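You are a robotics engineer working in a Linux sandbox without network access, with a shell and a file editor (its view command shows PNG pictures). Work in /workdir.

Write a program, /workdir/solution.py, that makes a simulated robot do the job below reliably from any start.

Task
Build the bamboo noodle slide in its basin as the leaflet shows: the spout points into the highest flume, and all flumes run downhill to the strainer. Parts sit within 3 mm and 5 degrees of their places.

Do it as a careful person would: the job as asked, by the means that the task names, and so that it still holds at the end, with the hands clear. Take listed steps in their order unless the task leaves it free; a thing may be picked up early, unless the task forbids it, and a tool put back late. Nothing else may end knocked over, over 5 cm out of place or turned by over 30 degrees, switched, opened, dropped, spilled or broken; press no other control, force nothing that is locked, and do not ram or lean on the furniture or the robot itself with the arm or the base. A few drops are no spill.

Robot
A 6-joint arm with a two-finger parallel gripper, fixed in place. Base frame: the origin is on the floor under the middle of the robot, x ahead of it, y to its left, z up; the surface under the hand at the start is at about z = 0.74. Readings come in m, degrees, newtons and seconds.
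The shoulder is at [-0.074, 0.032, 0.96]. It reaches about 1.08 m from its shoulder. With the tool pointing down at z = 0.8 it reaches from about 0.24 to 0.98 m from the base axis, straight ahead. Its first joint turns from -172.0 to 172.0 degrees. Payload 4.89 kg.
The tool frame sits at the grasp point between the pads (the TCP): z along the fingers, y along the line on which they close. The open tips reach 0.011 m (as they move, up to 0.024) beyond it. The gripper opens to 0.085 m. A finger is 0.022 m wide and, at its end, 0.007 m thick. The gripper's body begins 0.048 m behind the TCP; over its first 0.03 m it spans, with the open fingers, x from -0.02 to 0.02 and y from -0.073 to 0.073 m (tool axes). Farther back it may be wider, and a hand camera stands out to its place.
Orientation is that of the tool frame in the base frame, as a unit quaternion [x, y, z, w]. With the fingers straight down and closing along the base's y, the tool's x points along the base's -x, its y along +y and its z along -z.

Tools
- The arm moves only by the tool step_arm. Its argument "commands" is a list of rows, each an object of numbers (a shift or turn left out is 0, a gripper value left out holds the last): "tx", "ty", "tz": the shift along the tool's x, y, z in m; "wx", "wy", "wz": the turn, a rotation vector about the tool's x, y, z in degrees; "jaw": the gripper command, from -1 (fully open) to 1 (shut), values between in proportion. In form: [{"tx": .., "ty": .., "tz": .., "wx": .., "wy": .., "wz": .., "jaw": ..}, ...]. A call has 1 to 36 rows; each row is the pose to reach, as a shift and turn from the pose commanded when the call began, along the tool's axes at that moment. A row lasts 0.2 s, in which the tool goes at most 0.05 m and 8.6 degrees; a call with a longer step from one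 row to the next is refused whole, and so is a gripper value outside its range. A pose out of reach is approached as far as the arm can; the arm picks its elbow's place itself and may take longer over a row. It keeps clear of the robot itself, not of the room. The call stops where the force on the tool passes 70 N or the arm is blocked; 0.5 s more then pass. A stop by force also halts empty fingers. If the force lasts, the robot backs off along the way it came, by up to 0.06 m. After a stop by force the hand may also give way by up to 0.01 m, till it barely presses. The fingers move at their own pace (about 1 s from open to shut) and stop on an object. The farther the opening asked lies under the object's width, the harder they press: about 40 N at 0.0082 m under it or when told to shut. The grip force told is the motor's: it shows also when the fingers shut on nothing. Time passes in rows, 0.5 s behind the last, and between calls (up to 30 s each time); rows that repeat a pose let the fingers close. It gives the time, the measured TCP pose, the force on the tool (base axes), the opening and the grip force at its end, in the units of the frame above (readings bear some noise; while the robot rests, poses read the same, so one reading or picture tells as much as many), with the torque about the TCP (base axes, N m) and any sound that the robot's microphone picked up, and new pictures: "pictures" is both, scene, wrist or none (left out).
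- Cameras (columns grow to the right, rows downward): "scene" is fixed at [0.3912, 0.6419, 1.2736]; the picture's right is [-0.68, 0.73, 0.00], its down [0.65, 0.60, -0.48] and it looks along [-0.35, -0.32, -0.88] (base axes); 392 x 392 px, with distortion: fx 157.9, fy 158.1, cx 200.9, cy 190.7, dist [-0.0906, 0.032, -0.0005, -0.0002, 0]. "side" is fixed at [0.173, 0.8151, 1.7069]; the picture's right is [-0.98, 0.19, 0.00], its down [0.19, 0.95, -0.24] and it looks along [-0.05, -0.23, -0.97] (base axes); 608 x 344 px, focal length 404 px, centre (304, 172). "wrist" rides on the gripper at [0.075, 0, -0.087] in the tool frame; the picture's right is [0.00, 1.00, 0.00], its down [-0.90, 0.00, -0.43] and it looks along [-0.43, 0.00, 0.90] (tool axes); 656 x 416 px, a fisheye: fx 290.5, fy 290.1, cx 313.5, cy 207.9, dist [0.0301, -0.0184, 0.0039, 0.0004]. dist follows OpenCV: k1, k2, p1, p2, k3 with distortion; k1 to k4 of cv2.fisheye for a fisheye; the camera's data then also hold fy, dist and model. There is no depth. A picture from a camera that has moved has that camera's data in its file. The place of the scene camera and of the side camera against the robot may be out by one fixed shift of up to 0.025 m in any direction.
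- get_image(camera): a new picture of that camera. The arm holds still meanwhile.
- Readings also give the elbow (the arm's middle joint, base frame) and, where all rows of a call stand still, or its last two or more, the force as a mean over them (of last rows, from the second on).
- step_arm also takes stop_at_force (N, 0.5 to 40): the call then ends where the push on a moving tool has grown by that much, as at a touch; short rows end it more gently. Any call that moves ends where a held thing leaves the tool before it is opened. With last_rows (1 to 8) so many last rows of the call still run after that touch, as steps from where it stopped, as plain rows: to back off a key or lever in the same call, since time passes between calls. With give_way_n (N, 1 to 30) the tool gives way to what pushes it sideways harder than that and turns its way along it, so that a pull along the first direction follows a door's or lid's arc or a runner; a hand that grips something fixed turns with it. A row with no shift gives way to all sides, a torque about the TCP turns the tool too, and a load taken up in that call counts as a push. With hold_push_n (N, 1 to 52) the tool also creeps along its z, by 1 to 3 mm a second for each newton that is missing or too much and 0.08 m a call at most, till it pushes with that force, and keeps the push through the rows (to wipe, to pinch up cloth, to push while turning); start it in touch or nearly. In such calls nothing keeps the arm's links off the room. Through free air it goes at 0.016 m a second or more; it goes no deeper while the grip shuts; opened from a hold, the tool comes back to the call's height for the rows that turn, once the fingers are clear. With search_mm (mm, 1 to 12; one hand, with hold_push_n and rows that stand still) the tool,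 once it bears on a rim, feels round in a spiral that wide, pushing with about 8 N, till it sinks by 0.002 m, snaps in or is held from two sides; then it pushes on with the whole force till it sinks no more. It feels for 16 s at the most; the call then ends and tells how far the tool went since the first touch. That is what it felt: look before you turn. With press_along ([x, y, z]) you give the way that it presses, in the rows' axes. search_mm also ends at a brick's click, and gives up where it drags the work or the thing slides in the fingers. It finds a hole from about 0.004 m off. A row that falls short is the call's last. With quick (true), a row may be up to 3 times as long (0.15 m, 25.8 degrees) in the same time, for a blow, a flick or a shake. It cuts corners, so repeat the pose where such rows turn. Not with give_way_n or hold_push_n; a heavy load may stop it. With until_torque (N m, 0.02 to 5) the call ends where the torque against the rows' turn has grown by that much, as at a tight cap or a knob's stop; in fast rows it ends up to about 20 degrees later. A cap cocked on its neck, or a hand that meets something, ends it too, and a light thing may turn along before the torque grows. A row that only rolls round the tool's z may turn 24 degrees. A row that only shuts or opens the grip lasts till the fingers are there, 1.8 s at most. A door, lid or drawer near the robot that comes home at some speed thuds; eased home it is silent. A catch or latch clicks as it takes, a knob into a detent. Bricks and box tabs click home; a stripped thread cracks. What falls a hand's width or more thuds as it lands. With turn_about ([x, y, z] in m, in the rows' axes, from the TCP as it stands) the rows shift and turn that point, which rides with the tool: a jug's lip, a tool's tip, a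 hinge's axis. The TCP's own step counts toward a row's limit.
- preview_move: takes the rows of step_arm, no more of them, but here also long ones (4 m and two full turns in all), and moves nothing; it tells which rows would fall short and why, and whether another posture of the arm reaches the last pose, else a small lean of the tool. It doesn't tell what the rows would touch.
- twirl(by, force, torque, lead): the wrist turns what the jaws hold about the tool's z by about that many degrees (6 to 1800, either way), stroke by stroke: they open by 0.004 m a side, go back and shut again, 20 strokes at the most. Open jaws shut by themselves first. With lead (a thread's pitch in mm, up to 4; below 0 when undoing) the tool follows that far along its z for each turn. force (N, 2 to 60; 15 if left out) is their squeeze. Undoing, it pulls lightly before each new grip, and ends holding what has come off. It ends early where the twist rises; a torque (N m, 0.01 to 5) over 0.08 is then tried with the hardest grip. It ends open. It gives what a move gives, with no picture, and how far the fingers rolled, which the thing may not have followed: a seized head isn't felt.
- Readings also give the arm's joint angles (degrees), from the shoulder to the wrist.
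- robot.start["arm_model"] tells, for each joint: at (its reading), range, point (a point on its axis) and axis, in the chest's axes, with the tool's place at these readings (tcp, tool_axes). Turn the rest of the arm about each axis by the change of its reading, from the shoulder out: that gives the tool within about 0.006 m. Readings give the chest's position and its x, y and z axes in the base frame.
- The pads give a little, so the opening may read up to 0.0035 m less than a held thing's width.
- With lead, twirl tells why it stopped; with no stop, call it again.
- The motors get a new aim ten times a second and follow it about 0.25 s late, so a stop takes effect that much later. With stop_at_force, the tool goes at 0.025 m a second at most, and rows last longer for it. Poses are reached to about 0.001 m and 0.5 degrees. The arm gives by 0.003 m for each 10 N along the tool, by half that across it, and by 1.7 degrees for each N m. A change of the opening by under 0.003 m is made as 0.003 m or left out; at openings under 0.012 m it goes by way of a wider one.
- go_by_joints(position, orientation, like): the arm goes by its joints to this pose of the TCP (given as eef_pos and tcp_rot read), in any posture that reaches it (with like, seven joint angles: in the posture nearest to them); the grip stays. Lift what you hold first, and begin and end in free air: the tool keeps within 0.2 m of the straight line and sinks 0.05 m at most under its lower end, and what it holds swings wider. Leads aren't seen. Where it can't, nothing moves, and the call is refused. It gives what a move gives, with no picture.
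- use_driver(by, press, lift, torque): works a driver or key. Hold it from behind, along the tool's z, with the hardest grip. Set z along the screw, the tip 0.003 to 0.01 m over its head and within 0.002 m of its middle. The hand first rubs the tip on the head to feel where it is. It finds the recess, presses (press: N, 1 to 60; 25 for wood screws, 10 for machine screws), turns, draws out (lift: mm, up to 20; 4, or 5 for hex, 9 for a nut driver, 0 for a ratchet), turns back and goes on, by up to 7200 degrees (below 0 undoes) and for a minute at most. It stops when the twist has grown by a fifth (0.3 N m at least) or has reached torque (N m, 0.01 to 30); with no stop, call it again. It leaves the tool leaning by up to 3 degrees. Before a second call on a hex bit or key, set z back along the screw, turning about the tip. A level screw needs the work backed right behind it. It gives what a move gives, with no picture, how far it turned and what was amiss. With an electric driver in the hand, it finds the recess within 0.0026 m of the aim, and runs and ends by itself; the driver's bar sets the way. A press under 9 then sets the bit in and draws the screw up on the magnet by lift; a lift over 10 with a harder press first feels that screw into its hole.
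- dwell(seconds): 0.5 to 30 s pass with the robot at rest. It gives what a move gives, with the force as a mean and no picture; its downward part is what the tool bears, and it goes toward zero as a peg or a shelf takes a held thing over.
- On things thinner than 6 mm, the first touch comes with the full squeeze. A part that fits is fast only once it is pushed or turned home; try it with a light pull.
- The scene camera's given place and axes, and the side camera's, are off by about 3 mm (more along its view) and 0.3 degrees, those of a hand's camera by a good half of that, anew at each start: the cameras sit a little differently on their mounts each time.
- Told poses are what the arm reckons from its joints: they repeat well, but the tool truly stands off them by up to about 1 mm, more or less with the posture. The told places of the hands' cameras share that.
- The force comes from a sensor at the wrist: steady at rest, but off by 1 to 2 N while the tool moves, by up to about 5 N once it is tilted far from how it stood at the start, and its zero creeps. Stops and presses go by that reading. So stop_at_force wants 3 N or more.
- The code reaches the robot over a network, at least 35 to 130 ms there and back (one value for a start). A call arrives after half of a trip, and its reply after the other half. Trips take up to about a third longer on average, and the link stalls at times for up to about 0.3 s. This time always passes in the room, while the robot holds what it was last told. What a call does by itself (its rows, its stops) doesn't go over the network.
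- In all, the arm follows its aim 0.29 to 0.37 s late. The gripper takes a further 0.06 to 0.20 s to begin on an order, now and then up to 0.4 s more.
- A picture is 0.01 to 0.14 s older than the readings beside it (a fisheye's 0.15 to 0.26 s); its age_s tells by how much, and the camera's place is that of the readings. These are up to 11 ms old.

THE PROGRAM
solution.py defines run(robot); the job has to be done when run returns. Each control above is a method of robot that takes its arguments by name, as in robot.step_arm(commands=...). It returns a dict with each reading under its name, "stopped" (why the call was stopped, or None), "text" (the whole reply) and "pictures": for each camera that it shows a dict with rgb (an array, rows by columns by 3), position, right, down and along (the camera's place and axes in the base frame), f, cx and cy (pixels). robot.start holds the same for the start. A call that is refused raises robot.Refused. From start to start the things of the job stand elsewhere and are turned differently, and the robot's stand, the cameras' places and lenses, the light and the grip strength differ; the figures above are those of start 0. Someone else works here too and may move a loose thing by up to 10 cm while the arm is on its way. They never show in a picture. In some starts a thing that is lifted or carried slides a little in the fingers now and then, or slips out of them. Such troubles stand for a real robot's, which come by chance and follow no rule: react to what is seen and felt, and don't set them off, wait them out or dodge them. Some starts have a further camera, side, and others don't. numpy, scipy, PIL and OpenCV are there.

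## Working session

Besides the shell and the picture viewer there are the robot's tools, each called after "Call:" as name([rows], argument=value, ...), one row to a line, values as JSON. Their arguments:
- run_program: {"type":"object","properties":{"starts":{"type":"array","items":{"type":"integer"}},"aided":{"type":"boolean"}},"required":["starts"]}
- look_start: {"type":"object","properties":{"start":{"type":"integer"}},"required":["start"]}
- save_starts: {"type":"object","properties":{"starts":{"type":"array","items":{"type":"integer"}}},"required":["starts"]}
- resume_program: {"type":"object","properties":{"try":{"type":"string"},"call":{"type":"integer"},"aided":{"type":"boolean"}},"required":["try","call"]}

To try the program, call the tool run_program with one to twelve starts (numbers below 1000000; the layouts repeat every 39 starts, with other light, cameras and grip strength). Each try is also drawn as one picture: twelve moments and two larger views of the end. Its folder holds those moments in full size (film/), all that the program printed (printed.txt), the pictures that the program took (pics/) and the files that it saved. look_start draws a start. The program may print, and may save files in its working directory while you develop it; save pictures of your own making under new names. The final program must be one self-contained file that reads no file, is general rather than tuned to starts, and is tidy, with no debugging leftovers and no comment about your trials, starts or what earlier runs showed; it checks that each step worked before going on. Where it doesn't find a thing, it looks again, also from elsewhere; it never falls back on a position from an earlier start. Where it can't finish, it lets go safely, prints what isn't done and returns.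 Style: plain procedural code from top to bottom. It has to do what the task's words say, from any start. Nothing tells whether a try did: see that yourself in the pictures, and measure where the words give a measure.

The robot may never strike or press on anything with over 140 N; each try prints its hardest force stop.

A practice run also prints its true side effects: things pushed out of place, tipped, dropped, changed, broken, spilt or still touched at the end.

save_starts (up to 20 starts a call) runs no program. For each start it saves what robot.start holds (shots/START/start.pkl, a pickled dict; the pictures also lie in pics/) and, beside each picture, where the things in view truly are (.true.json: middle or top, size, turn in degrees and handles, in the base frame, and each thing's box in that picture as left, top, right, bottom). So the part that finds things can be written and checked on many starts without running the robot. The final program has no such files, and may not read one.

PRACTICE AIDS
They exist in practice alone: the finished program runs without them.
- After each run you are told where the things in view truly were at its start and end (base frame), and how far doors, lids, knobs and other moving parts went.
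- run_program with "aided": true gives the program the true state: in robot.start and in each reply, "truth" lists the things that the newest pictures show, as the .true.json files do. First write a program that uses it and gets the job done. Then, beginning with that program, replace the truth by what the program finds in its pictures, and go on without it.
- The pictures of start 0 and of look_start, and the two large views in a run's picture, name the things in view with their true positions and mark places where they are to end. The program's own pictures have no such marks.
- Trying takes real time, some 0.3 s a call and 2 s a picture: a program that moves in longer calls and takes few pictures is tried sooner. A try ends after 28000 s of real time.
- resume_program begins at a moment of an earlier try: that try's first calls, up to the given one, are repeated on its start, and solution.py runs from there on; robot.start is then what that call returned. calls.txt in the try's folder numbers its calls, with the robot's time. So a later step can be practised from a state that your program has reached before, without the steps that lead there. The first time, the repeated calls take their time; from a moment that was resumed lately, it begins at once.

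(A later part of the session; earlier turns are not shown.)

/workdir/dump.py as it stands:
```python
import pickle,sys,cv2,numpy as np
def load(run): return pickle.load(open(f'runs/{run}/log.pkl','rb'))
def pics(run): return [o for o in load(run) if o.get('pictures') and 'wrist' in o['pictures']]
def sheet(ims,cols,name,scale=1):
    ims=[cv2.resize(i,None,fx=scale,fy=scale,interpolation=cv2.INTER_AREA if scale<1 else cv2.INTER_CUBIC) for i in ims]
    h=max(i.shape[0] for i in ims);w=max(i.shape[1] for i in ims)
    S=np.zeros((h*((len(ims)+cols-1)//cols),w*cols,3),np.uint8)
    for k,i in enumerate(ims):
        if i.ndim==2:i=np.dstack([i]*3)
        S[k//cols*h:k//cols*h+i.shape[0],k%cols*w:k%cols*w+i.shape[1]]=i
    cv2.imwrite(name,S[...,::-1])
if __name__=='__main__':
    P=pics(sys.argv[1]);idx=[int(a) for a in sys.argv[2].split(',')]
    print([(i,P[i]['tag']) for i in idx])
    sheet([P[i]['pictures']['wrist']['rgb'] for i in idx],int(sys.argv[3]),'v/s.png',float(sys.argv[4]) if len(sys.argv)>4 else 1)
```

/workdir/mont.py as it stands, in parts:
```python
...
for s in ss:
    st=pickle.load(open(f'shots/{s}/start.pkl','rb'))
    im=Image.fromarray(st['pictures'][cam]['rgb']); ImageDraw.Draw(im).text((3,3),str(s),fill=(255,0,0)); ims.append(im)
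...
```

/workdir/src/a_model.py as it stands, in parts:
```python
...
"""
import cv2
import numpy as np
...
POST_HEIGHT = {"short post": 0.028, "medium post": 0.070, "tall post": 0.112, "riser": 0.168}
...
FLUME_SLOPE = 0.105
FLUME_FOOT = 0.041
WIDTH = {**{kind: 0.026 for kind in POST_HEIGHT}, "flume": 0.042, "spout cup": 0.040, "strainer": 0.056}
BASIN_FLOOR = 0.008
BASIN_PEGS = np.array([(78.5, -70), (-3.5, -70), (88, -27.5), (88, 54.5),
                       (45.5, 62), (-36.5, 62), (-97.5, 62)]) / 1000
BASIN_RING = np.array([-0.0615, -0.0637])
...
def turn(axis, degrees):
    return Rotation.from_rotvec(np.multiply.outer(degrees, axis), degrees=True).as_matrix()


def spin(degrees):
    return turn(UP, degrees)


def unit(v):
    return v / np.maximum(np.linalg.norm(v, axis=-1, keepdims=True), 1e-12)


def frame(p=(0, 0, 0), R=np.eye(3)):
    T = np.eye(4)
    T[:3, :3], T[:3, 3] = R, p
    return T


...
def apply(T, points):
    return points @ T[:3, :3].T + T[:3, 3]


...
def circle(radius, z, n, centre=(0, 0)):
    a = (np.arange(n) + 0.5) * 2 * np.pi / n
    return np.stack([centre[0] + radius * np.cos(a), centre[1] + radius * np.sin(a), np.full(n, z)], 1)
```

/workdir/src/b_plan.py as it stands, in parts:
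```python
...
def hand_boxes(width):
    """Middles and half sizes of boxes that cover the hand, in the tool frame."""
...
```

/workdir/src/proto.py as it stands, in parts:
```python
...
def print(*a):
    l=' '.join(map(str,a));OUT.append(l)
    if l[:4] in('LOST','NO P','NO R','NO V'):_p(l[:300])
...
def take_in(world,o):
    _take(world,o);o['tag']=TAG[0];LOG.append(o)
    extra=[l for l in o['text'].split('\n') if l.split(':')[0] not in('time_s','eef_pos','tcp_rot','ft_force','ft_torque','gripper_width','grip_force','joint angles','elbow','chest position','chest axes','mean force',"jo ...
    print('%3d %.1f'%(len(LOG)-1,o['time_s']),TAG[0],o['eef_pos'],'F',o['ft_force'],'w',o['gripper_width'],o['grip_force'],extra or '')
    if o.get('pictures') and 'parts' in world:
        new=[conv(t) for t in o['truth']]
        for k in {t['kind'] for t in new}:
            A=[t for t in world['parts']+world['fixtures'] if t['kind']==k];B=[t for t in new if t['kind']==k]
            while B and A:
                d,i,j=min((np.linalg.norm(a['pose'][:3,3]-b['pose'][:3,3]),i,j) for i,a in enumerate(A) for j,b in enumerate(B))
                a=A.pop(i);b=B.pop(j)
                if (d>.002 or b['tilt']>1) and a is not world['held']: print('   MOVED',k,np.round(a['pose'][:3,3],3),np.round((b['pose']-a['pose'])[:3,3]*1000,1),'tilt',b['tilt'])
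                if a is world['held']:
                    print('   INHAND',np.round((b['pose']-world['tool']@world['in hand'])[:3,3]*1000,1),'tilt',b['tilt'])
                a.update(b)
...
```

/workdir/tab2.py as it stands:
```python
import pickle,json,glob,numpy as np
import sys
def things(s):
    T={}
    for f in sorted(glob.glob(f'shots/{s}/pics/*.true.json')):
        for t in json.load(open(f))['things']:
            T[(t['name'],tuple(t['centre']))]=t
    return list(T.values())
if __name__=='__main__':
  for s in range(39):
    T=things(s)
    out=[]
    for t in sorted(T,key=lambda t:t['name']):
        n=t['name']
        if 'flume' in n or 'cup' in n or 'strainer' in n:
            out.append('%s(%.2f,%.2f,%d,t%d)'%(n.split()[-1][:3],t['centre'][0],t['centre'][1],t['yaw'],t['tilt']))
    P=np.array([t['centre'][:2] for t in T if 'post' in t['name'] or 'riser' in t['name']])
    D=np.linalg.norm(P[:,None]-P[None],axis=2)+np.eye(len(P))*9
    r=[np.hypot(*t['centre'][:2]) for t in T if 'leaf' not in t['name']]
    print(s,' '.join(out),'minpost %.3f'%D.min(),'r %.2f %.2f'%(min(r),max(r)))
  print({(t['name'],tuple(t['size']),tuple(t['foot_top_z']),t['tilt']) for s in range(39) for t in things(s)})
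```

View /workdir/v/s.png

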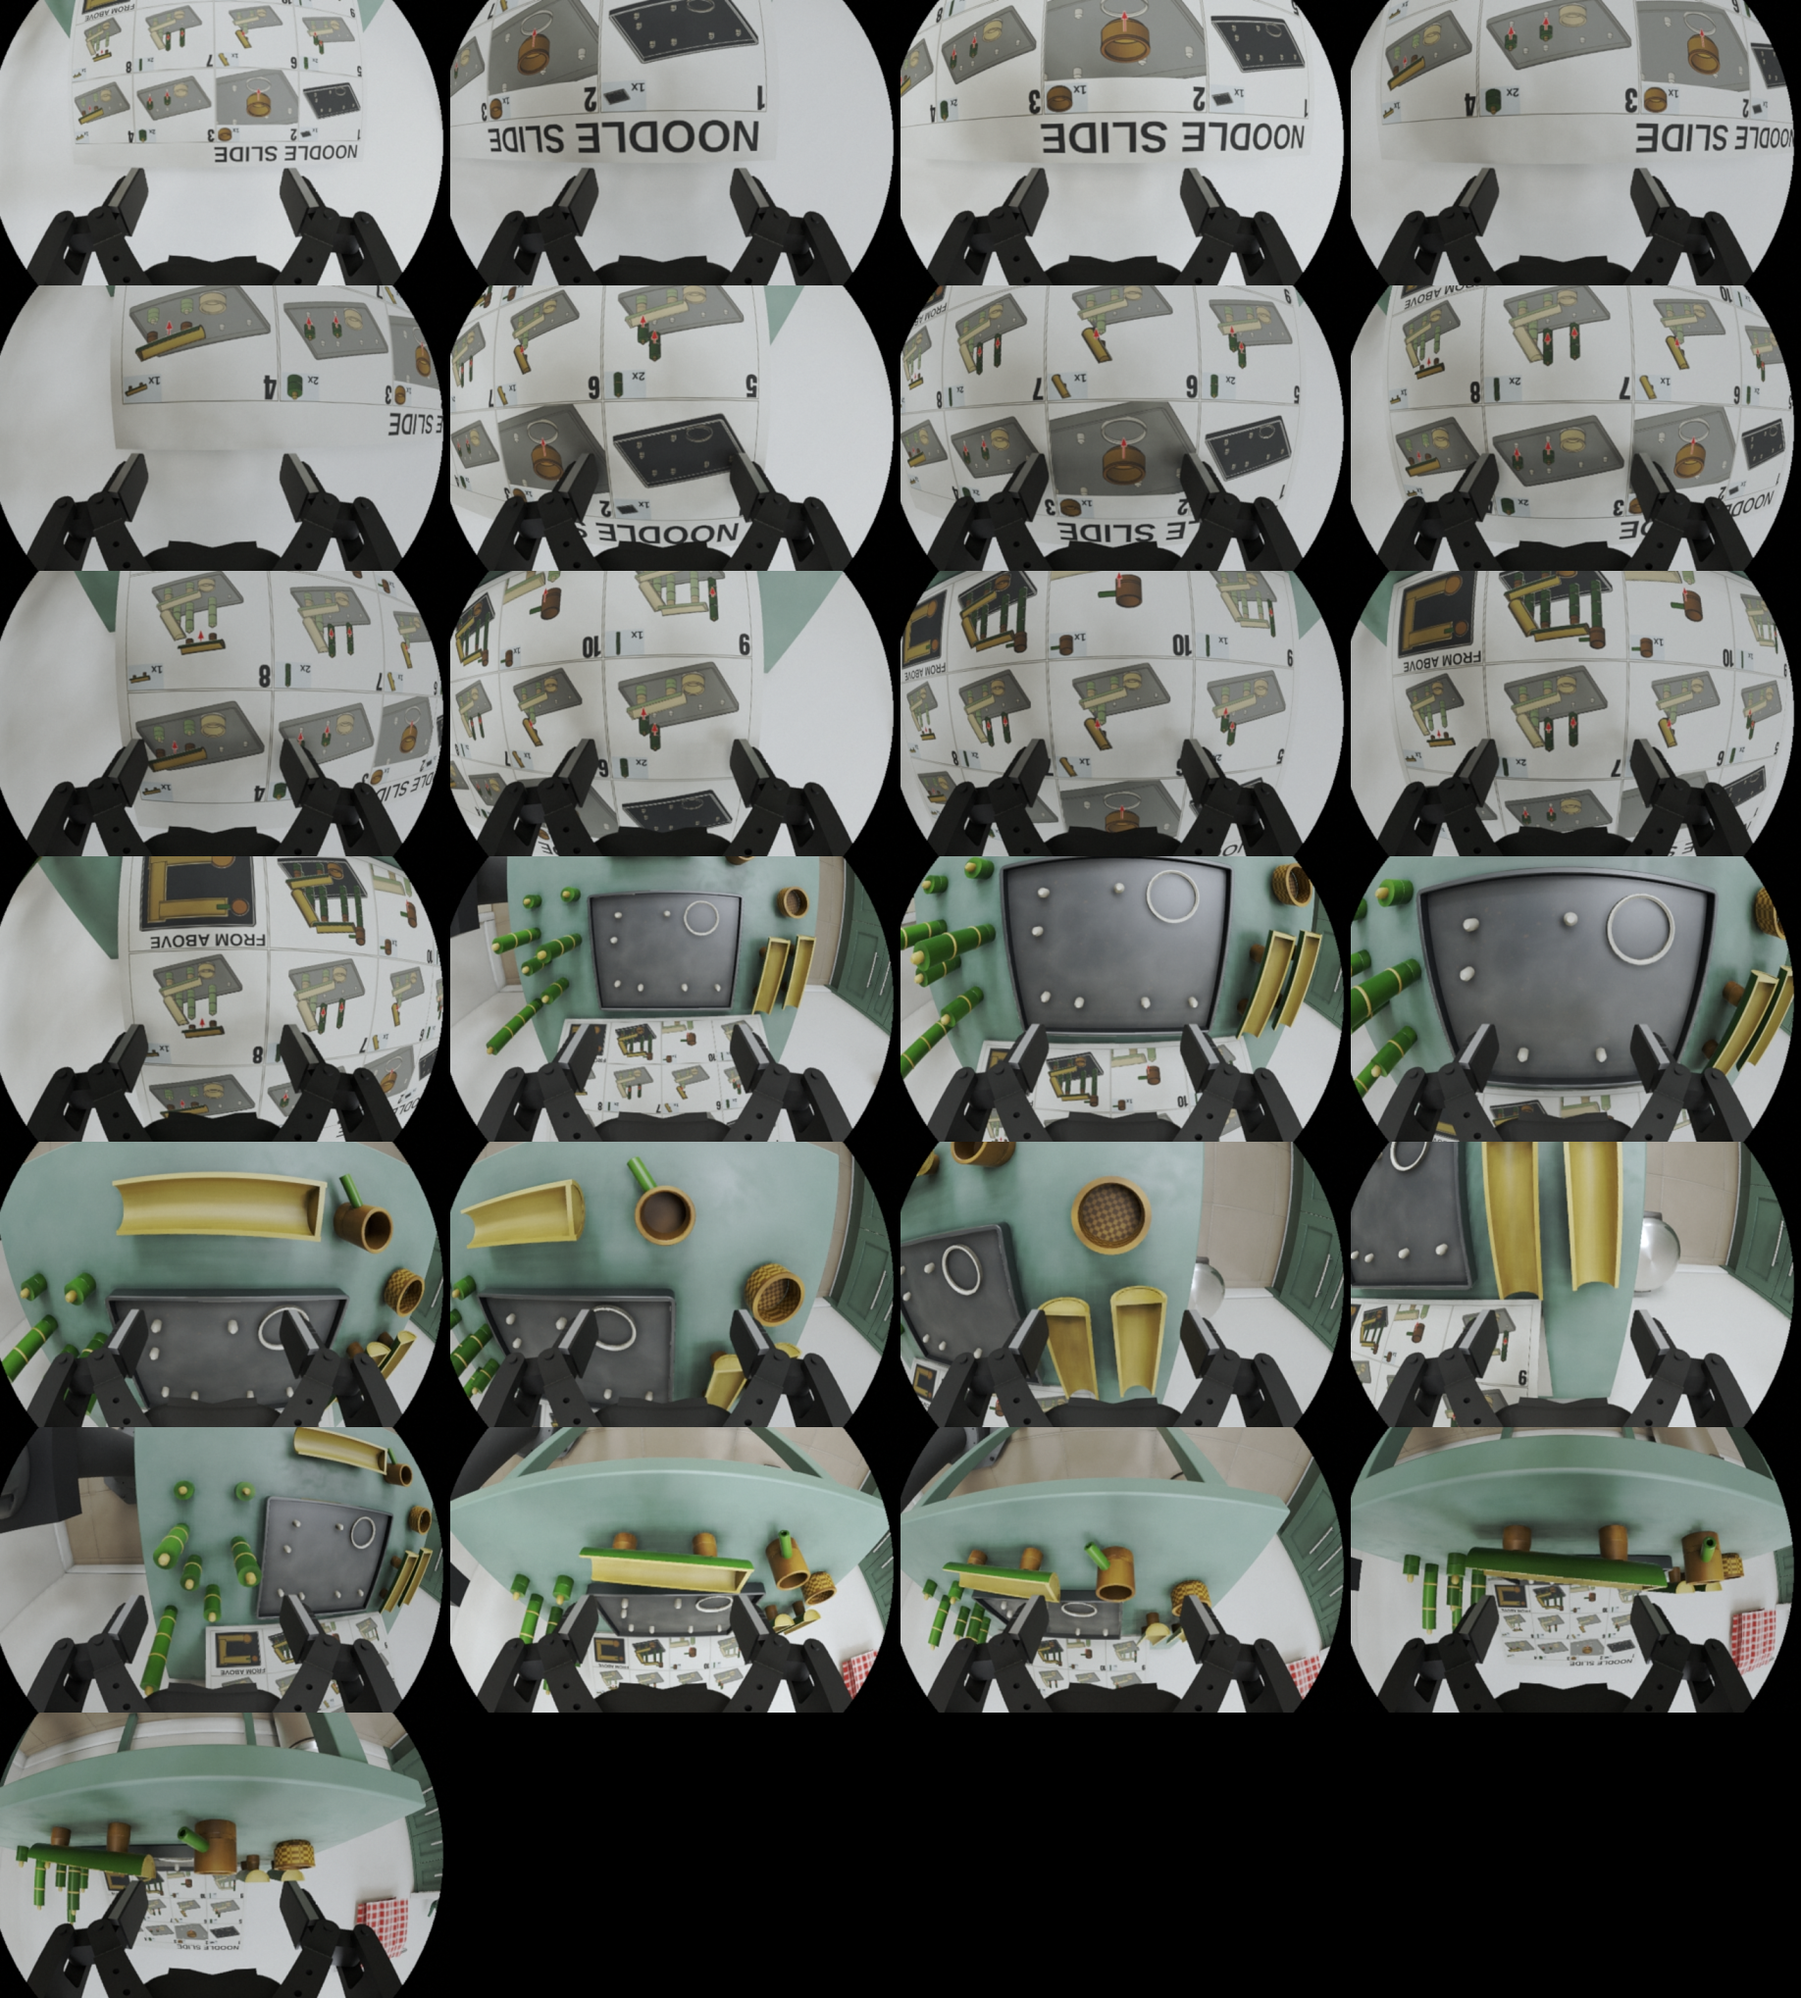

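```bash
cd /workdir; cat > src/d_shape.py <<'E'


# ---------------------------------------------------------------- shapes
# A surface is a pair of arrays: quadrilaterals and their colours.
GREEN, STRAW, BROWN, WHITE, GREY, PAPER = range(1, 7)
D = dict(peg_r=5, peg_h=8, peg_top=11, peg_tip=3, ring_o=29.7, ring_i=26, ring_h=5, bx=129, by=107, wall=4, wall_h=21,
         post_r=13, node_r=13.5, node_h=1.5, node_end=.5, tip_r=5, tip_h=8, tip_top=11, tip_tip=3, dh=0,
         f_r=21, f_i=17.5, f_len=75, f_wall=3.5, f_rim=42, f_slope=6, foot_r=12.5, foot_x=40,
         cup_r=20, cup_i=16.5, cup_h=46, cup_floor=16, sp_r=5.5, sp_z=22, sp_a=10, sp_len=49,
         st_foot=25, st_r=27, st_lip=28, st_i=23.5, st_h=34, st_lh=30, st_floor=4)


def skin(grid, colours, T=np.eye(4)):
    """The bands between the rows of a grid of points in mm, cut up into short pieces."""
    rows, paints = [grid[0]], []
    for a, b, colour in zip(grid, grid[1:], colours):
        n = int(np.linalg.norm(b - a, axis=1).max() // 9) + 1
        rows += [a + (b - a) * k / n for k in range(1, n + 1)]
        paints += [colour] * n
    grid = apply(T, np.array(rows) / 1000)
    quads = np.stack([grid[:-1, :-1], grid[:-1, 1:], grid[1:, 1:], grid[1:, :-1]], 2)
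    return quads.reshape(-1, 4, 3), np.repeat(paints, grid.shape[1] - 1)


def lathe(profile, T=np.eye(4), n=24, arc=360):
    """Turns rows of radius, height and colour (of the band that ends there) about z."""
    radius, height, colours = np.array(profile, float).T
    a = np.radians(np.linspace(0, arc, n + 1))
    grid = np.stack([np.outer(radius, np.cos(a)), np.outer(radius, np.sin(a)), np.outer(height, a * 0 + 1)], 2)
    return skin(grid, colours[1:].astype(int), T)


def post_surfaces(height):
    height += D['dh']
    r, lengths = D['post_r'], max(round(height / 40), 1)
    profile = [(0, 0, GREEN), (r, 0, GREEN)]
    for z in np.arange(1, lengths) * height / lengths:
        profile += [(r, z - D['node_h'], GREEN), (D['node_r'], z, STRAW), (r, z + D['node_h'], STRAW)]
    profile += [(r, height, GREEN), (D['tip_r'], height, GREEN), (D['tip_r'], height + D['tip_h'], STRAW),
                (D['tip_tip'], height + D['tip_top'], STRAW), (0, height + D['tip_top'], STRAW)]
    return [lathe(profile)]


def flume_surfaces():
    r, i, l, w = D['f_r'], D['f_i'], D['f_len'], D['f_wall']
    T = frame((0, 0, D['f_rim'] / 1000), turn((0, 1, 0), D['f_slope']) @ np.array([[0, 0, 1], [-1, 0, 0], [0, -1, 0]]))
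    pipe = [(0, -l, STRAW), (r, -l, STRAW), (r, l, GREEN), (i, l, STRAW), (i, w - l, STRAW), (0, w - l, STRAW)]
    surfaces = [lathe(pipe, T, 16, 180)]
    rim = np.array([[(r, 0, l), (i, 0, l)], [(r, 0, -l), (i, 0, w - l)],
                    [(-r, 0, -l), (-i, 0, w - l)], [(-r, 0, l), (-i, 0, l)]])
    surfaces.append(skin(rim, [STRAW] * 3, T))
    for x in (-D['foot_x'], D['foot_x']):
        foot = [(0, 0, BROWN), (D['foot_r'], 0, BROWN), (D['foot_r'], 22 - x * FLUME_SLOPE, BROWN)]
        surfaces.append(lathe(foot, frame((x / 1000, 0, 0))))
    return surfaces


def basin_surfaces():
    outline = np.array([(1, -1), (1, 1), (-1, 1), (-1, -1), (1, -1)])
    outline = np.vstack([np.linspace(a, b, 20, endpoint=False) for a, b in zip(outline, outline[1:])] + [outline[:1]])
    x, y, w, h = D['bx'], D['by'], D['wall'], D['wall_h']
    loops = [(x, y, 0), (x, y, h), (x - w, y - w, h), (x - w, y - w, 8), (0, 0, 8)]
    surfaces = [skin(np.array([np.c_[outline * (x, y), np.full(81, z)] for x, y, z in loops]), [GREY] * 4)]
    peg = [(D['peg_r'], 0, WHITE), (D['peg_r'], D['peg_h'], WHITE), (D['peg_tip'], D['peg_top'], WHITE), (0, D['peg_top'], WHITE)]
    surfaces += [lathe(peg, frame((*xy, BASIN_FLOOR)), 16) for xy in BASIN_PEGS]
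    ring = [(D['ring_o'], 0, WHITE), (D['ring_o'], D['ring_h'], WHITE), (D['ring_i'], D['ring_h'], WHITE), (D['ring_i'], 0, WHITE)]
    return surfaces + [lathe(ring, frame((*BASIN_RING, BASIN_FLOOR)), 36)]


def surfaces_of(kind):
    if kind in POST_HEIGHT:
        return post_surfaces(1000 * POST_HEIGHT[kind])
    if kind == "flume":
        return flume_surfaces()
    if kind == "basin":
        return basin_surfaces()
    if kind == "spout cup":
        r, i, h, f = D['cup_r'], D['cup_i'], D['cup_h'], D['cup_floor']
        cup = [(0, 0), (r, 0), (r, h), (i, h), (i, f), (0, f)]
        spout = [(D['sp_r'], 19, GREEN), (D['sp_r'], D['sp_len'], GREEN), (0, D['sp_len'], GREEN)]
        return [lathe([(*row, BROWN) for row in cup], n=32),
                lathe(spout, frame((0, 0, D['sp_z'] / 1000), turn((0, 1, 0), 90 + D['sp_a'])), 16)]
    if kind == "strainer":
        basket = [(0, 0), (D['st_foot'], 0), (D['st_r'], D['st_lh']), (D['st_lip'], D['st_lh']), (D['st_lip'], D['st_h']),
                  (D['st_i'], D['st_h']), (D['st_i'], D['st_floor']), (0, D['st_floor'])]
        return [lathe([(*row, BROWN) for row in basket], n=36)]
    sheet = np.array([[(x, 0.589 * s, 0.808 * s) for x in np.linspace(-210, 210, 29)] for s in (0, 328)])
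    return [skin(sheet, [PAPER])]


@functools.cache
def shape(kind):
    """The faces of a thing, with the face that lies across each of their four edges."""
    quads, colours = (np.concatenate(arrays) for arrays in zip(*surfaces_of(kind)))
    areas = np.cross(quads[:, 2] - quads[:, 0], quads[:, 3] - quads[:, 1]) / 2
    ends = np.stack([quads, np.roll(quads, -1, 1)], 2).reshape(-1, 2, 3)
    keys = np.unique(np.round(ends.mean(1) * 1e5 + 0.123), axis=0, return_inverse=True)[1].ravel()
    faces = np.arange(len(keys)) // 4
    across = np.where(np.bincount(keys)[keys] == 2, np.bincount(keys, faces)[keys] - faces, faces).astype(int)
    real = np.linalg.norm(ends[:, 1] - ends[:, 0], axis=1) > 1e-5
    return {"quads": quads, "colours": colours, "middles": quads.mean(1), "normals": unit(areas),
            "areas": np.linalg.norm(areas, axis=1), "ends": ends[real], "faces": faces[real], "across": across[real]}
E
sed -i 's/^import cv2$/import functools\n\nimport cv2/' src/a_model.py
cat > src/e_see.py <<'E'


# ---------------------------------------------------------------- pictures
def project(view, points):
    """Columns and rows at which the fisheye shows points of the base frame."""
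    p = (points - view["pose"][:3, 3]) @ view["pose"][:3, :3]
    radius = np.hypot(p[..., 0], p[..., 1]) + 1e-12
    angle = np.arctan2(radius, p[..., 2])
    scale = angle * np.polyval([*view["dist"][::-1], 1], np.minimum(angle, 1.4) ** 2) / radius
    return view["centre"] + view["focal"] * p[..., :2] * scale[..., None]


def pick_pixels(image, pixels):
    """Nearest pixels; those outside the picture are taken from its border."""
    column = np.clip(np.rint(pixels[..., 0]), 0, image.shape[1] - 1).astype(int)
    row = np.clip(np.rint(pixels[..., 1]), 0, image.shape[0] - 1).astype(int)
    return image[row, column]


def make_view(reply):
    picture = reply["pictures"]["wrist"]
    told = frame(picture["position"], np.column_stack([picture[axis] for axis in ("right", "down", "along")]))
    told[:3, :3] = Rotation.from_matrix(told[:3, :3]).as_matrix()
    view = {"told": told, "pose": told, "dist": picture["dist"], "centre": np.array([picture["cx"], picture["cy"]]),
            "focal": np.array([picture["f"], picture["fy"]]), "rgb": picture["rgb"].astype(np.float32)}
    rows, columns = np.indices(view["rgb"].shape[:2])
    free = (np.hypot(columns - picture["cx"], rows - picture["cy"]) < 1.1 * picture["f"]).astype(np.uint8)
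    free[[0, 1, -2, -1]] = free[:, [0, 1, -2, -1]] = 0
    tool = frame(reply["eef_pos"], Rotation.from_quat(reply["tcp_rot"]).as_matrix())
    signs = np.array([(x, y, z) for x in (-1, 1) for y in (-1, 1) for z in (-1, 0, 1)])
    for middle, half in zip(*hand_boxes(reply["gripper_width"])):
        if middle[2] > -0.08:
            corners = project(view, apply(tool, middle + signs * (half + 0.001)))
            cv2.fillConvexPoly(free, cv2.convexHull(np.rint(corners).astype(np.int32)), 0)
    view["free"] = free > 0
    return view


def draw(view, things):
    """For each pixel the face that would show there, and what there is to know about those faces."""
    eye = view["pose"][:3, 3]
    layers = []
    for number, thing in enumerate(things):
        model, T = shape(thing["kind"]), thing["pose"]
        middles, normals = apply(T, model["middles"]), model["normals"] @ T[:3, :3].T
        ahead = (unit(middles - eye) @ view["pose"][:3, 2] > 0.3) & (np.sum(normals * (eye - middles), 1) > 0)
        layers.append((project(view, apply(T, model["quads"][ahead])), middles[ahead], normals[ahead],
                       model["colours"][ahead], np.full(ahead.sum(), number)))
    layers.append((np.zeros((1, 4, 2)), np.zeros((1, 3)), np.zeros((1, 3)), [0], [-1]))
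    corners, middles, normals, colours, owners = (np.concatenate(arrays) for arrays in zip(*layers))
    distance = np.linalg.norm(middles - eye, axis=1) + 0.02 * (colours >= GREY) * (normals[:, 2] > 0.5)
    canvas = np.full(view["free"].shape, -1, np.int32)
    corners = np.rint(corners * 16).astype(np.int32)
    for face in np.argsort(-distance[:-1]).tolist():
        cv2.fillConvexPoly(canvas, corners[face], face, shift=4)
    return {"faces": canvas, "middles": middles, "normals": normals, "colours": colours, "owners": owners}


def outline(view, thing, drawing):
    """Visible points on the edges of a thing, the outward direction in the picture, and the colours on both sides."""
    model, T = shape(thing["kind"]), thing["pose"]
    eye = apply(np.linalg.inv(T), view["pose"][:3, 3])
    front = np.sum(model["normals"] * (eye - model["middles"]), 1) > 0
    own, other = model["faces"], model["across"]
    crease = np.sum(model["normals"][own] * model["normals"][other], 1) < 0.5
    border = (model["colours"][own] != model["colours"][other]) | crease
    live = front[own] & (~front[other] | border & (own < other) | (own == other))
    ends, colours = model["ends"][live], model["colours"][own[live]]
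    pixels = project(view, apply(T, ends))
    along = pixels[:, 1] - pixels[:, 0]
    lengths = np.linalg.norm(along, axis=1)
    counts = np.clip(np.ceil(lengths / 3), 1, 8).astype(int)
    edge = np.repeat(np.arange(len(ends)), counts)
    share = (np.arange(len(edge)) - (np.cumsum(counts) - counts)[edge] + 0.5) / counts[edge]
    points = ends[edge, 0] + share[:, None] * (ends[edge, 1] - ends[edge, 0])
    out = unit(along[edge, ::-1] * (-1, 1))
    places = apply(T, points)
    pixels = project(view, places)
    inner, outer = (pick_pixels(drawing["faces"], pixels + side * out) for side in (-1.5, 1.8))
    visible = np.sum((places - drawing["middles"][outer]) * drawing["normals"][outer], 1) > -0.0007
    visible &= drawing["colours"][inner] == colours[edge]
    visible &= pick_pixels(view["free"], pixels + 3 * out) & pick_pixels(view["free"], pixels - 3 * out)
    edges = {"points": points, "out": out, "pixels": pixels, "inner": colours[edge],
             "outer": drawing["colours"][outer], "lengths": (lengths / counts)[edge]}
    return {name: values[visible] for name, values in edges.items()}
E
cat > lab.py <<'E'
import sys,time,pickle
from dump import load,pics,sheet
for f in('a_model','b_plan','d_shape','e_see'): exec(open(f'src/{f}.py').read())
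NAMES={'short':'short post','medium':'medium post','tall':'tall post','riser':'riser','flume':'flume','cup':'spout cup','strainer':'strainer','basin':'basin','leaflet':'leaflet'}
def conv(t):
    k=[v for n,v in NAMES.items() if n in t['name']][0]
    R=spin(t['yaw']);p=np.array(t['centre']);p[2]=t['foot_top_z'][0]
    if k=='spout cup':p=p-R[:,0]*.0145
    if k=='leaflet':p=p-R[:,1]*.0965
    return dict(kind=k,pose=frame(p,R),tilt=t['tilt'])
def overlay(view,things,s=3,box=None,only=None):
    dr=draw(view,things)
    im=cv2.resize(view['rgb'].astype(np.uint8),None,fx=s,fy=s,interpolation=cv2.INTER_CUBIC)
    fr=cv2.resize(view['free'].astype(np.uint8),None,fx=s,fy=s,interpolation=cv2.INTER_NEAREST)
    im[(fr==0)&(cv2.dilate(fr,np.ones((3,3)))>0)]=(0,128,255)
    for t in (only or things):
        e=outline(view,t,dr)
        for p,o in zip(e['pixels'],e['out']):
            q=(p+.5)*s-.5
            cv2.circle(im,tuple(np.rint(q).astype(int).tolist()),1 if s>2 else 0,(255,0,255),-1)
    if box is not None: im=im[max(box[1],0)*s:box[3]*s,max(box[0],0)*s:box[2]*s]
    return im
E
python - <<'E'
from lab import *
P=pics('007_start0')
o=P[10];v=make_view(o);T=[conv(t) for t in o['truth']]
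t0=time.time();dr=draw(v,T);print(time.time()-t0,len(dr['owners']))
o2=P[5];v2=make_view(o2)
sheet([overlay(v,T,2),overlay(v2,[conv(t) for t in o2['truth']],2)],1,'v/s.png')
E
```

```text
0.04082298278808594 6058
```

View /workdir/v/s.png

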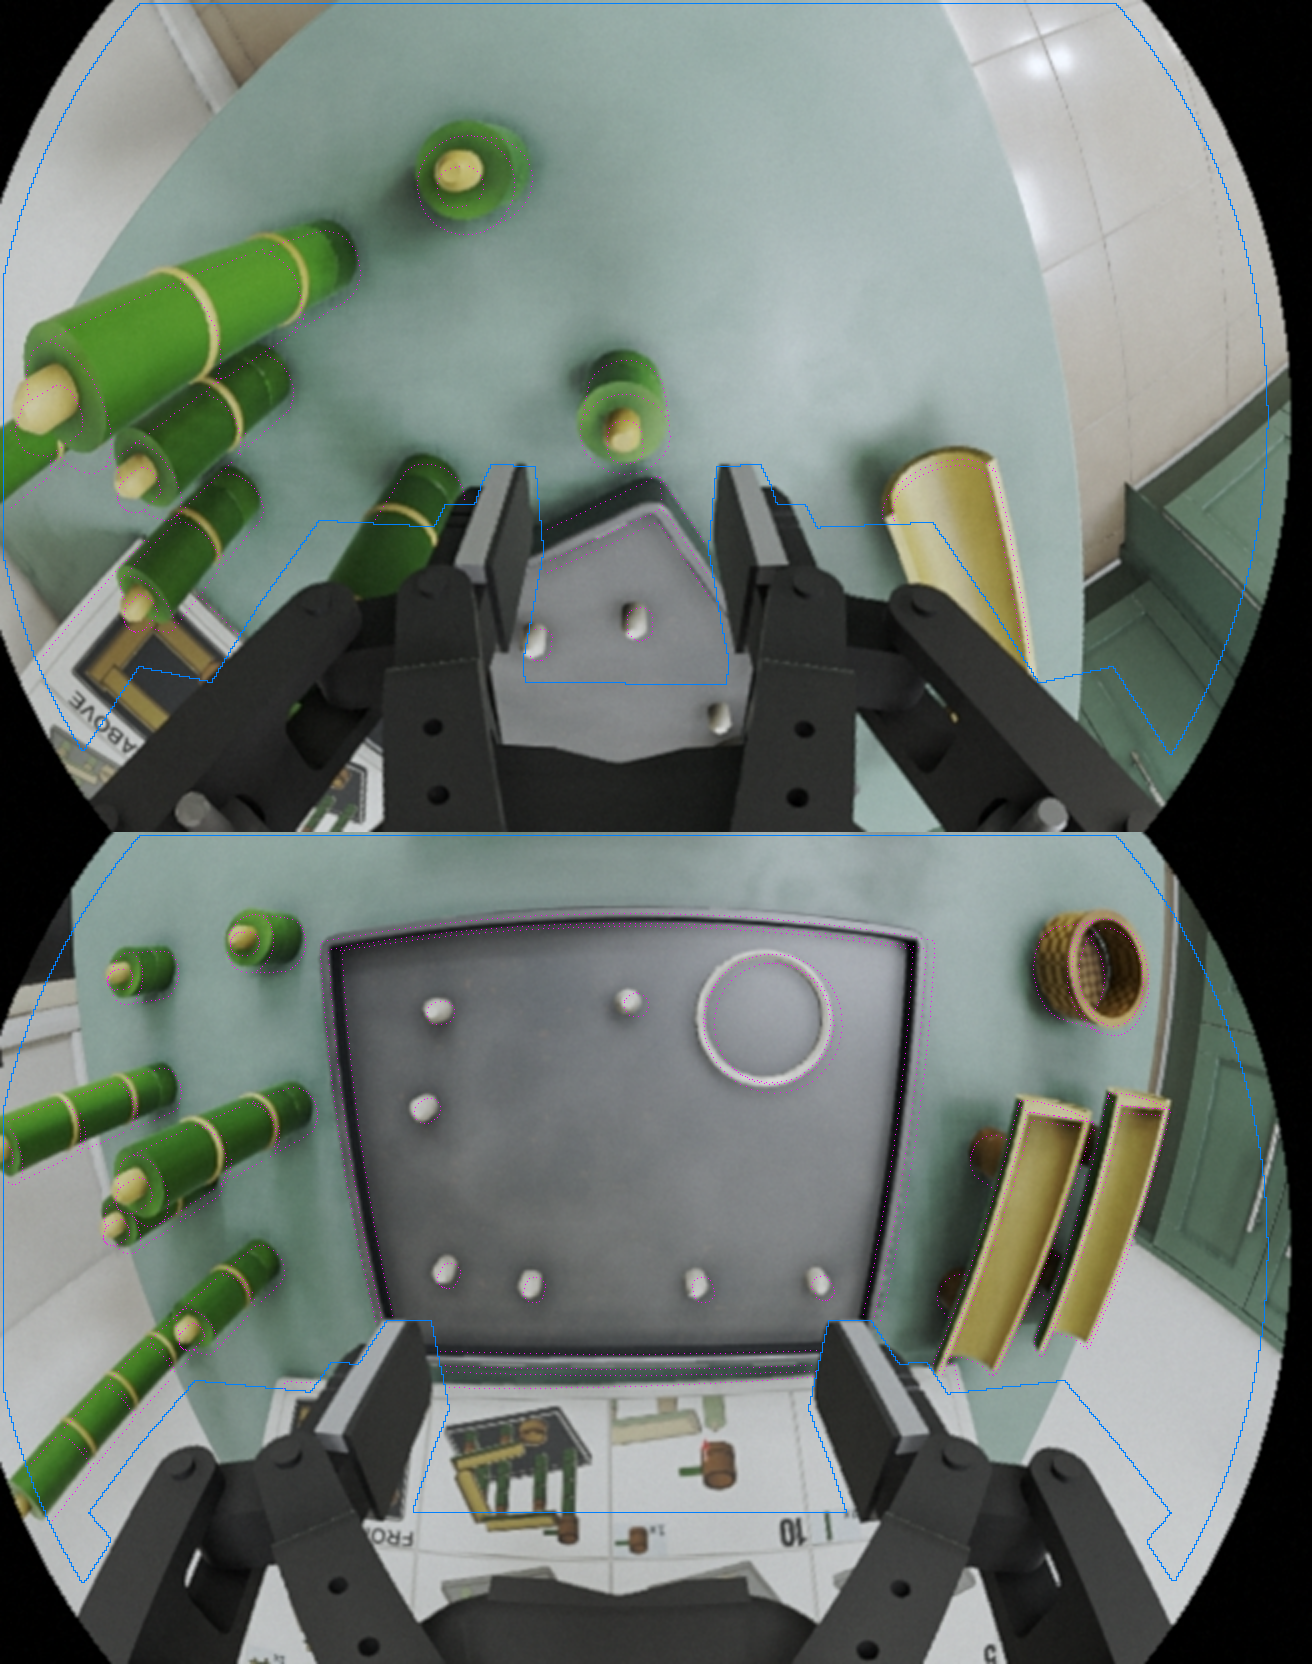

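```bash
cd /workdir; cat > t_col.py <<'E'
from lab import *
import glob,json
from tab2 import things as truth
S={}
def add(o,T,tag):
    v=make_view(o);dr=draw(v,T);C=dr['colours'][dr['faces']].astype(np.uint8)
    kinds=np.array([t['kind'] for t in T]+['none'])[dr['owners'][dr['faces']]]
    img=cv2.GaussianBlur(v['rgb'],(0,0),.7)
    rng=np.random.default_rng(0)
    for c in range(1,7):
        m=(cv2.erode((C==c).astype(np.uint8),np.ones((7,7) if c!=4 else (3,3)))>0)&v['free']
        p=img[m]
        if len(p): S.setdefault(c,[]).append(p[rng.integers(0,len(p),min(len(p),300))])
    B=[t for t in T if t['kind']=='basin']
    if B:
        q=apply(B[0]['pose'],np.c_[rng.uniform(-.25,.25,600),rng.uniform(-.15,.15,600),np.zeros(600)]);px=project(v,q)
        ok=pick_pixels(cv2.dilate(C,np.ones((9,9))),px)==0;ok&=pick_pixels(v['free'],px)
        p=pick_pixels(img,px[ok])
        if len(p)>30: S.setdefault(0,[]).append(p); return np.median(p,0)
out=[]
for s in range(39):
    o=pickle.load(open(f'shots/{s}/start.pkl','rb'));m=add(o,[conv(t) for t in truth(s)],s)
    out.append(np.round(m).astype(int).tolist() if m is not None else None)
print(out)
for r in ['007_start0']+[f'008_start{k}' for k in (1,3,4,7,9,11,13,14)]:
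    for o in pics(r)[1:14]:
        T=[conv(t) for t in o['truth']]
        if all(t['tilt']<2 for t in T): add(o,T,r)
pickle.dump(S,open('v/col.pkl','wb'))
im=np.full((700,1400,3),255,np.uint8);cols={0:(0,200,200),1:(0,160,0),2:(220,200,0),3:(150,70,0),4:(255,0,255),5:(80,80,80),6:(0,0,255)}
for c in (6,5,0,4,1,2,3):
    p=np.vstack(S[c]);p=p[np.random.permutation(len(p))[:9000]];L=np.log(p+8)
    x=L[:,0]-L[:,1];y=(L[:,0]+L[:,1])/2-L[:,2]
    for a,b,l in zip(x,y,p.mean(1)):
        im[int(np.clip(600-b*350,0,699)),int(np.clip(350+a*350,0,699))]=cols[c]
        im[int(np.clip(600-b*350,0,699)),int(700+l*2.7)]=cols[c]
for k in np.arange(-1,1.8,.2):
    cv2.putText(im,'%.1f'%k,(int(350+k*350)-10,690),0,.4,(0,0,0)) if k<1 else 0;cv2.putText(im,'%.1f'%k,(0,int(600-k*350)+4),0,.4,(0,0,0))
cv2.imwrite('v/s.png',im[...,::-1])
E
python t_col.py
```

```text
[[138, 159, 152], [172, 187, 179], [161, 177, 167], [153, 162, 150], [184, 189, 169], [150, 166, 150], [164, 187, 172], [152, 177, 163], None, [152, 171, 160], [135, 148, 142], [176, 210, 209], [175, 195, 185], [133, 150, 141], [166, 167, 145], [174, 183, 170], [174, 190, 187], [149, 157, 143], None, [167, 184, 166], [165, 197, 196], None, [173, 195, 184], [160, 167, 158], [182, 213, 209], [186, 203, 186], [168, 178, 167], [161, 173, 166], [140, 154, 140], [182, 198, 188], [182, 188, 178], [122, 133, 124], [157, 174, 168], [162, 179, 168], [173, 186, 175], [106, 123, 120], [146, 159, 149], [149, 159, 155], [169, 175, 162]]
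```

View /workdir/v/s.png

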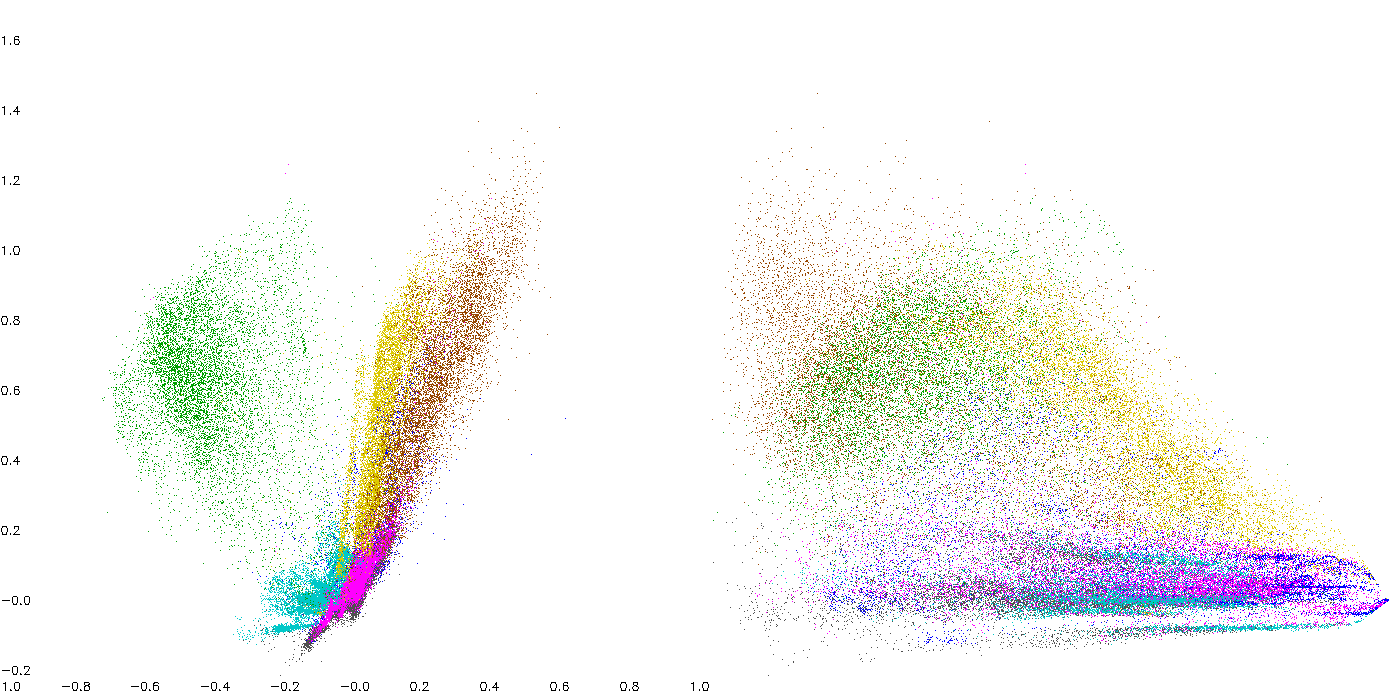

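```bash
cd /workdir; python - <<'E'
s=open('t_col.py').read()
s=s.replace("img=cv2.GaussianBlur(v['rgb'],(0,0),.7)","""img=cv2.GaussianBlur(v['rgb'],(0,0),.7);L=np.log((img+8)/(275-img))
    ch=np.dstack([L[...,0]-L[...,1],(L[...,0]+L[...,1])/2-L[...,2]])
    hand=ch[385:412,280:350].reshape(-1,2);ref=np.median(hand,0);REF.append((tag,ref))
    img=np.dstack([ch-ref*1.15,img.mean(2)])""").replace("S={}","S={};REF=[]")
s=s.replace("L=np.log(p+8)\n    x=L[:,0]-L[:,1];y=(L[:,0]+L[:,1])/2-L[:,2]","x,y=p[:,0]*.6,p[:,1]*.6").replace("p.mean(1))","p[:,2])").replace("print(out)","").replace("'%.1f'%k","'%.1f'%(k/.6)")
open('t_col2.py','w').write(s)
E
python t_col2.py
```

```text
(no output)
```

View /workdir/v/s.png

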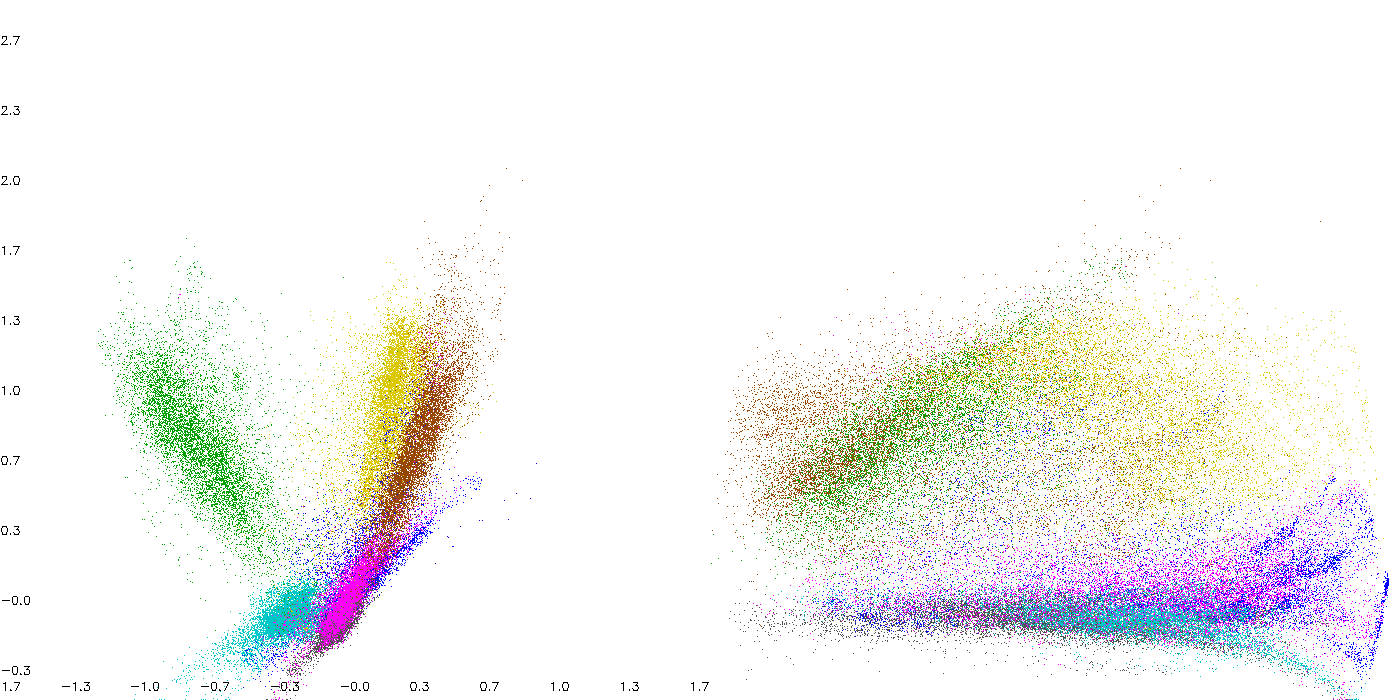

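```bash
cd /workdir; python - <<'E'
s=open('src/e_see.py').read()
s=s.replace('''def make_view(reply):''','''def ramp(values, low, high):
    return np.clip((values - low) / (high - low), 0, 1)


def likeness(rgb):
    """How much each pixel looks plain, green, straw and brown."""
    smooth = cv2.GaussianBlur(rgb, (0, 0), 0.7)
    red, green, blue = np.moveaxis(np.log((smooth + 8) / np.maximum(280 - smooth, 20)), 2, 0)
    yellow = (red + green) / 2 - blue
    hue = np.degrees(np.arctan2(red - green, np.maximum(yellow, 0.01)))
    bamboo = ramp(yellow + 0.25 * np.maximum(green - red - 0.3, 0), 0.15, 0.38)
    return np.dstack([1 - bamboo, bamboo * ramp(hue, -8, -20), bamboo * ramp(hue, -22, -10) * ramp(hue, 24, 14),
                      bamboo * ramp(hue, 6, 15)]).astype(np.float32)


def make_view(reply):''')
s=s.replace('''    view["free"] = free > 0
''','''    view["free"] = free > 0
    palm = np.rint(project(view, apply(tool, np.array([0.02, 0, -0.058])))).astype(int)
    grey = view["rgb"][min(palm[1], len(free) - 12) - 10:, palm[0] - 30:palm[0] + 30].mean((0, 1))
    balanced = view["rgb"] * np.clip(grey.mean() / grey, 0.85, 1.18)
    view["likes"] = likeness(balanced)
    view["tones"] = balanced @ np.float32([[0.33, 0.9, 0.4], [0.34, -0.9, 0.4], [0.33, 0, -0.8]])
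''')
s=s.replace("cv2.fillConvexPoly(free, cv2.convexHull(np.rint(corners).astype(np.int32)), 0)","cv2.fillConvexPoly(free, cv2.convexHull(np.rint(corners).astype(np.int32)), 0)")
s+='''

def match_edges(view, edges, reach):
    """How far outward of each drawn edge the picture has one of that sort, and how clear that is."""
    steps = np.arange(-reach - 2.5, reach + 2.6, 0.5)
    at = (edges["pixels"][:, None] + steps[:, None] * edges["out"][:, None]).astype(np.float32)
    tones, likes = (cv2.remap(view[name], at, None, cv2.INTER_LINEAR) for name in ("tones", "likes"))
    change = tones[:, 2:-6] - tones[:, 6:-2]
    strength = np.linalg.norm(change, axis=2)
    inner, outer = edges["inner"][:, None], edges["outer"][:, None]
    own = np.take_along_axis(likes, np.where(inner < WHITE, inner, 0)[..., None], 2)[..., 0]
    inside, outside = own[:, :-8], own[:, 8:]
    fitting = np.where((inner == outer) | (inner >= WHITE), inside, np.maximum(inside - 0.85 * outside, 0))
    fitting *= (inner != WHITE) | (outer == WHITE) | (change[..., 0] > 0)
    peaks = (strength[:, 1:-1] >= strength[:, :-2]) & (strength[:, 1:-1] > strength[:, 2:])
    peaks &= pick_pixels(view["free"], at[:, 5:-5])
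    clear = peaks * fitting[:, 1:-1] * strength[:, 1:-1] / (strength[:, 1:-1] + 15) * (strength[:, 1:-1] > 6)
    best = np.argmax(clear * (1 - 0.4 * np.abs(steps[5:-5]) / reach), axis=1)
    rows = np.arange(len(best))
    before, peak, after = (strength[rows, best + k] for k in range(3))
    return steps[5 + best] + 0.25 * (after - before) / np.maximum(2 * peak - before - after, 1e-6), clear[rows, best]


def motion(values):
    return frame(values[:3], Rotation.from_rotvec(values[3:6], degrees=True).as_matrix())
'''
open('src/e_see.py','w').write(s)
E
python - <<'E'
from lab import *
ims=[]
for r,i in(('007_start0',10),('008_start4',2),('008_start11',1),('008_start14',8),('008_start13',5),('008_start9',3)):
    v=make_view(pics(r)[i]);L=v['likes']
    m=(L[...,1:2]*[0,255,0]+L[...,2:3]*[255,255,0]+L[...,3:4]*[200,0,80]).clip(0,255)*(.4+.6*v['free'][...,None])+30*v['free'][...,None]
    ims+=[v['rgb'].astype(np.uint8),m.clip(0,255).astype(np.uint8)]
sheet(ims,4,'v/s.png',.72)
E
```

```text
(no output)
```

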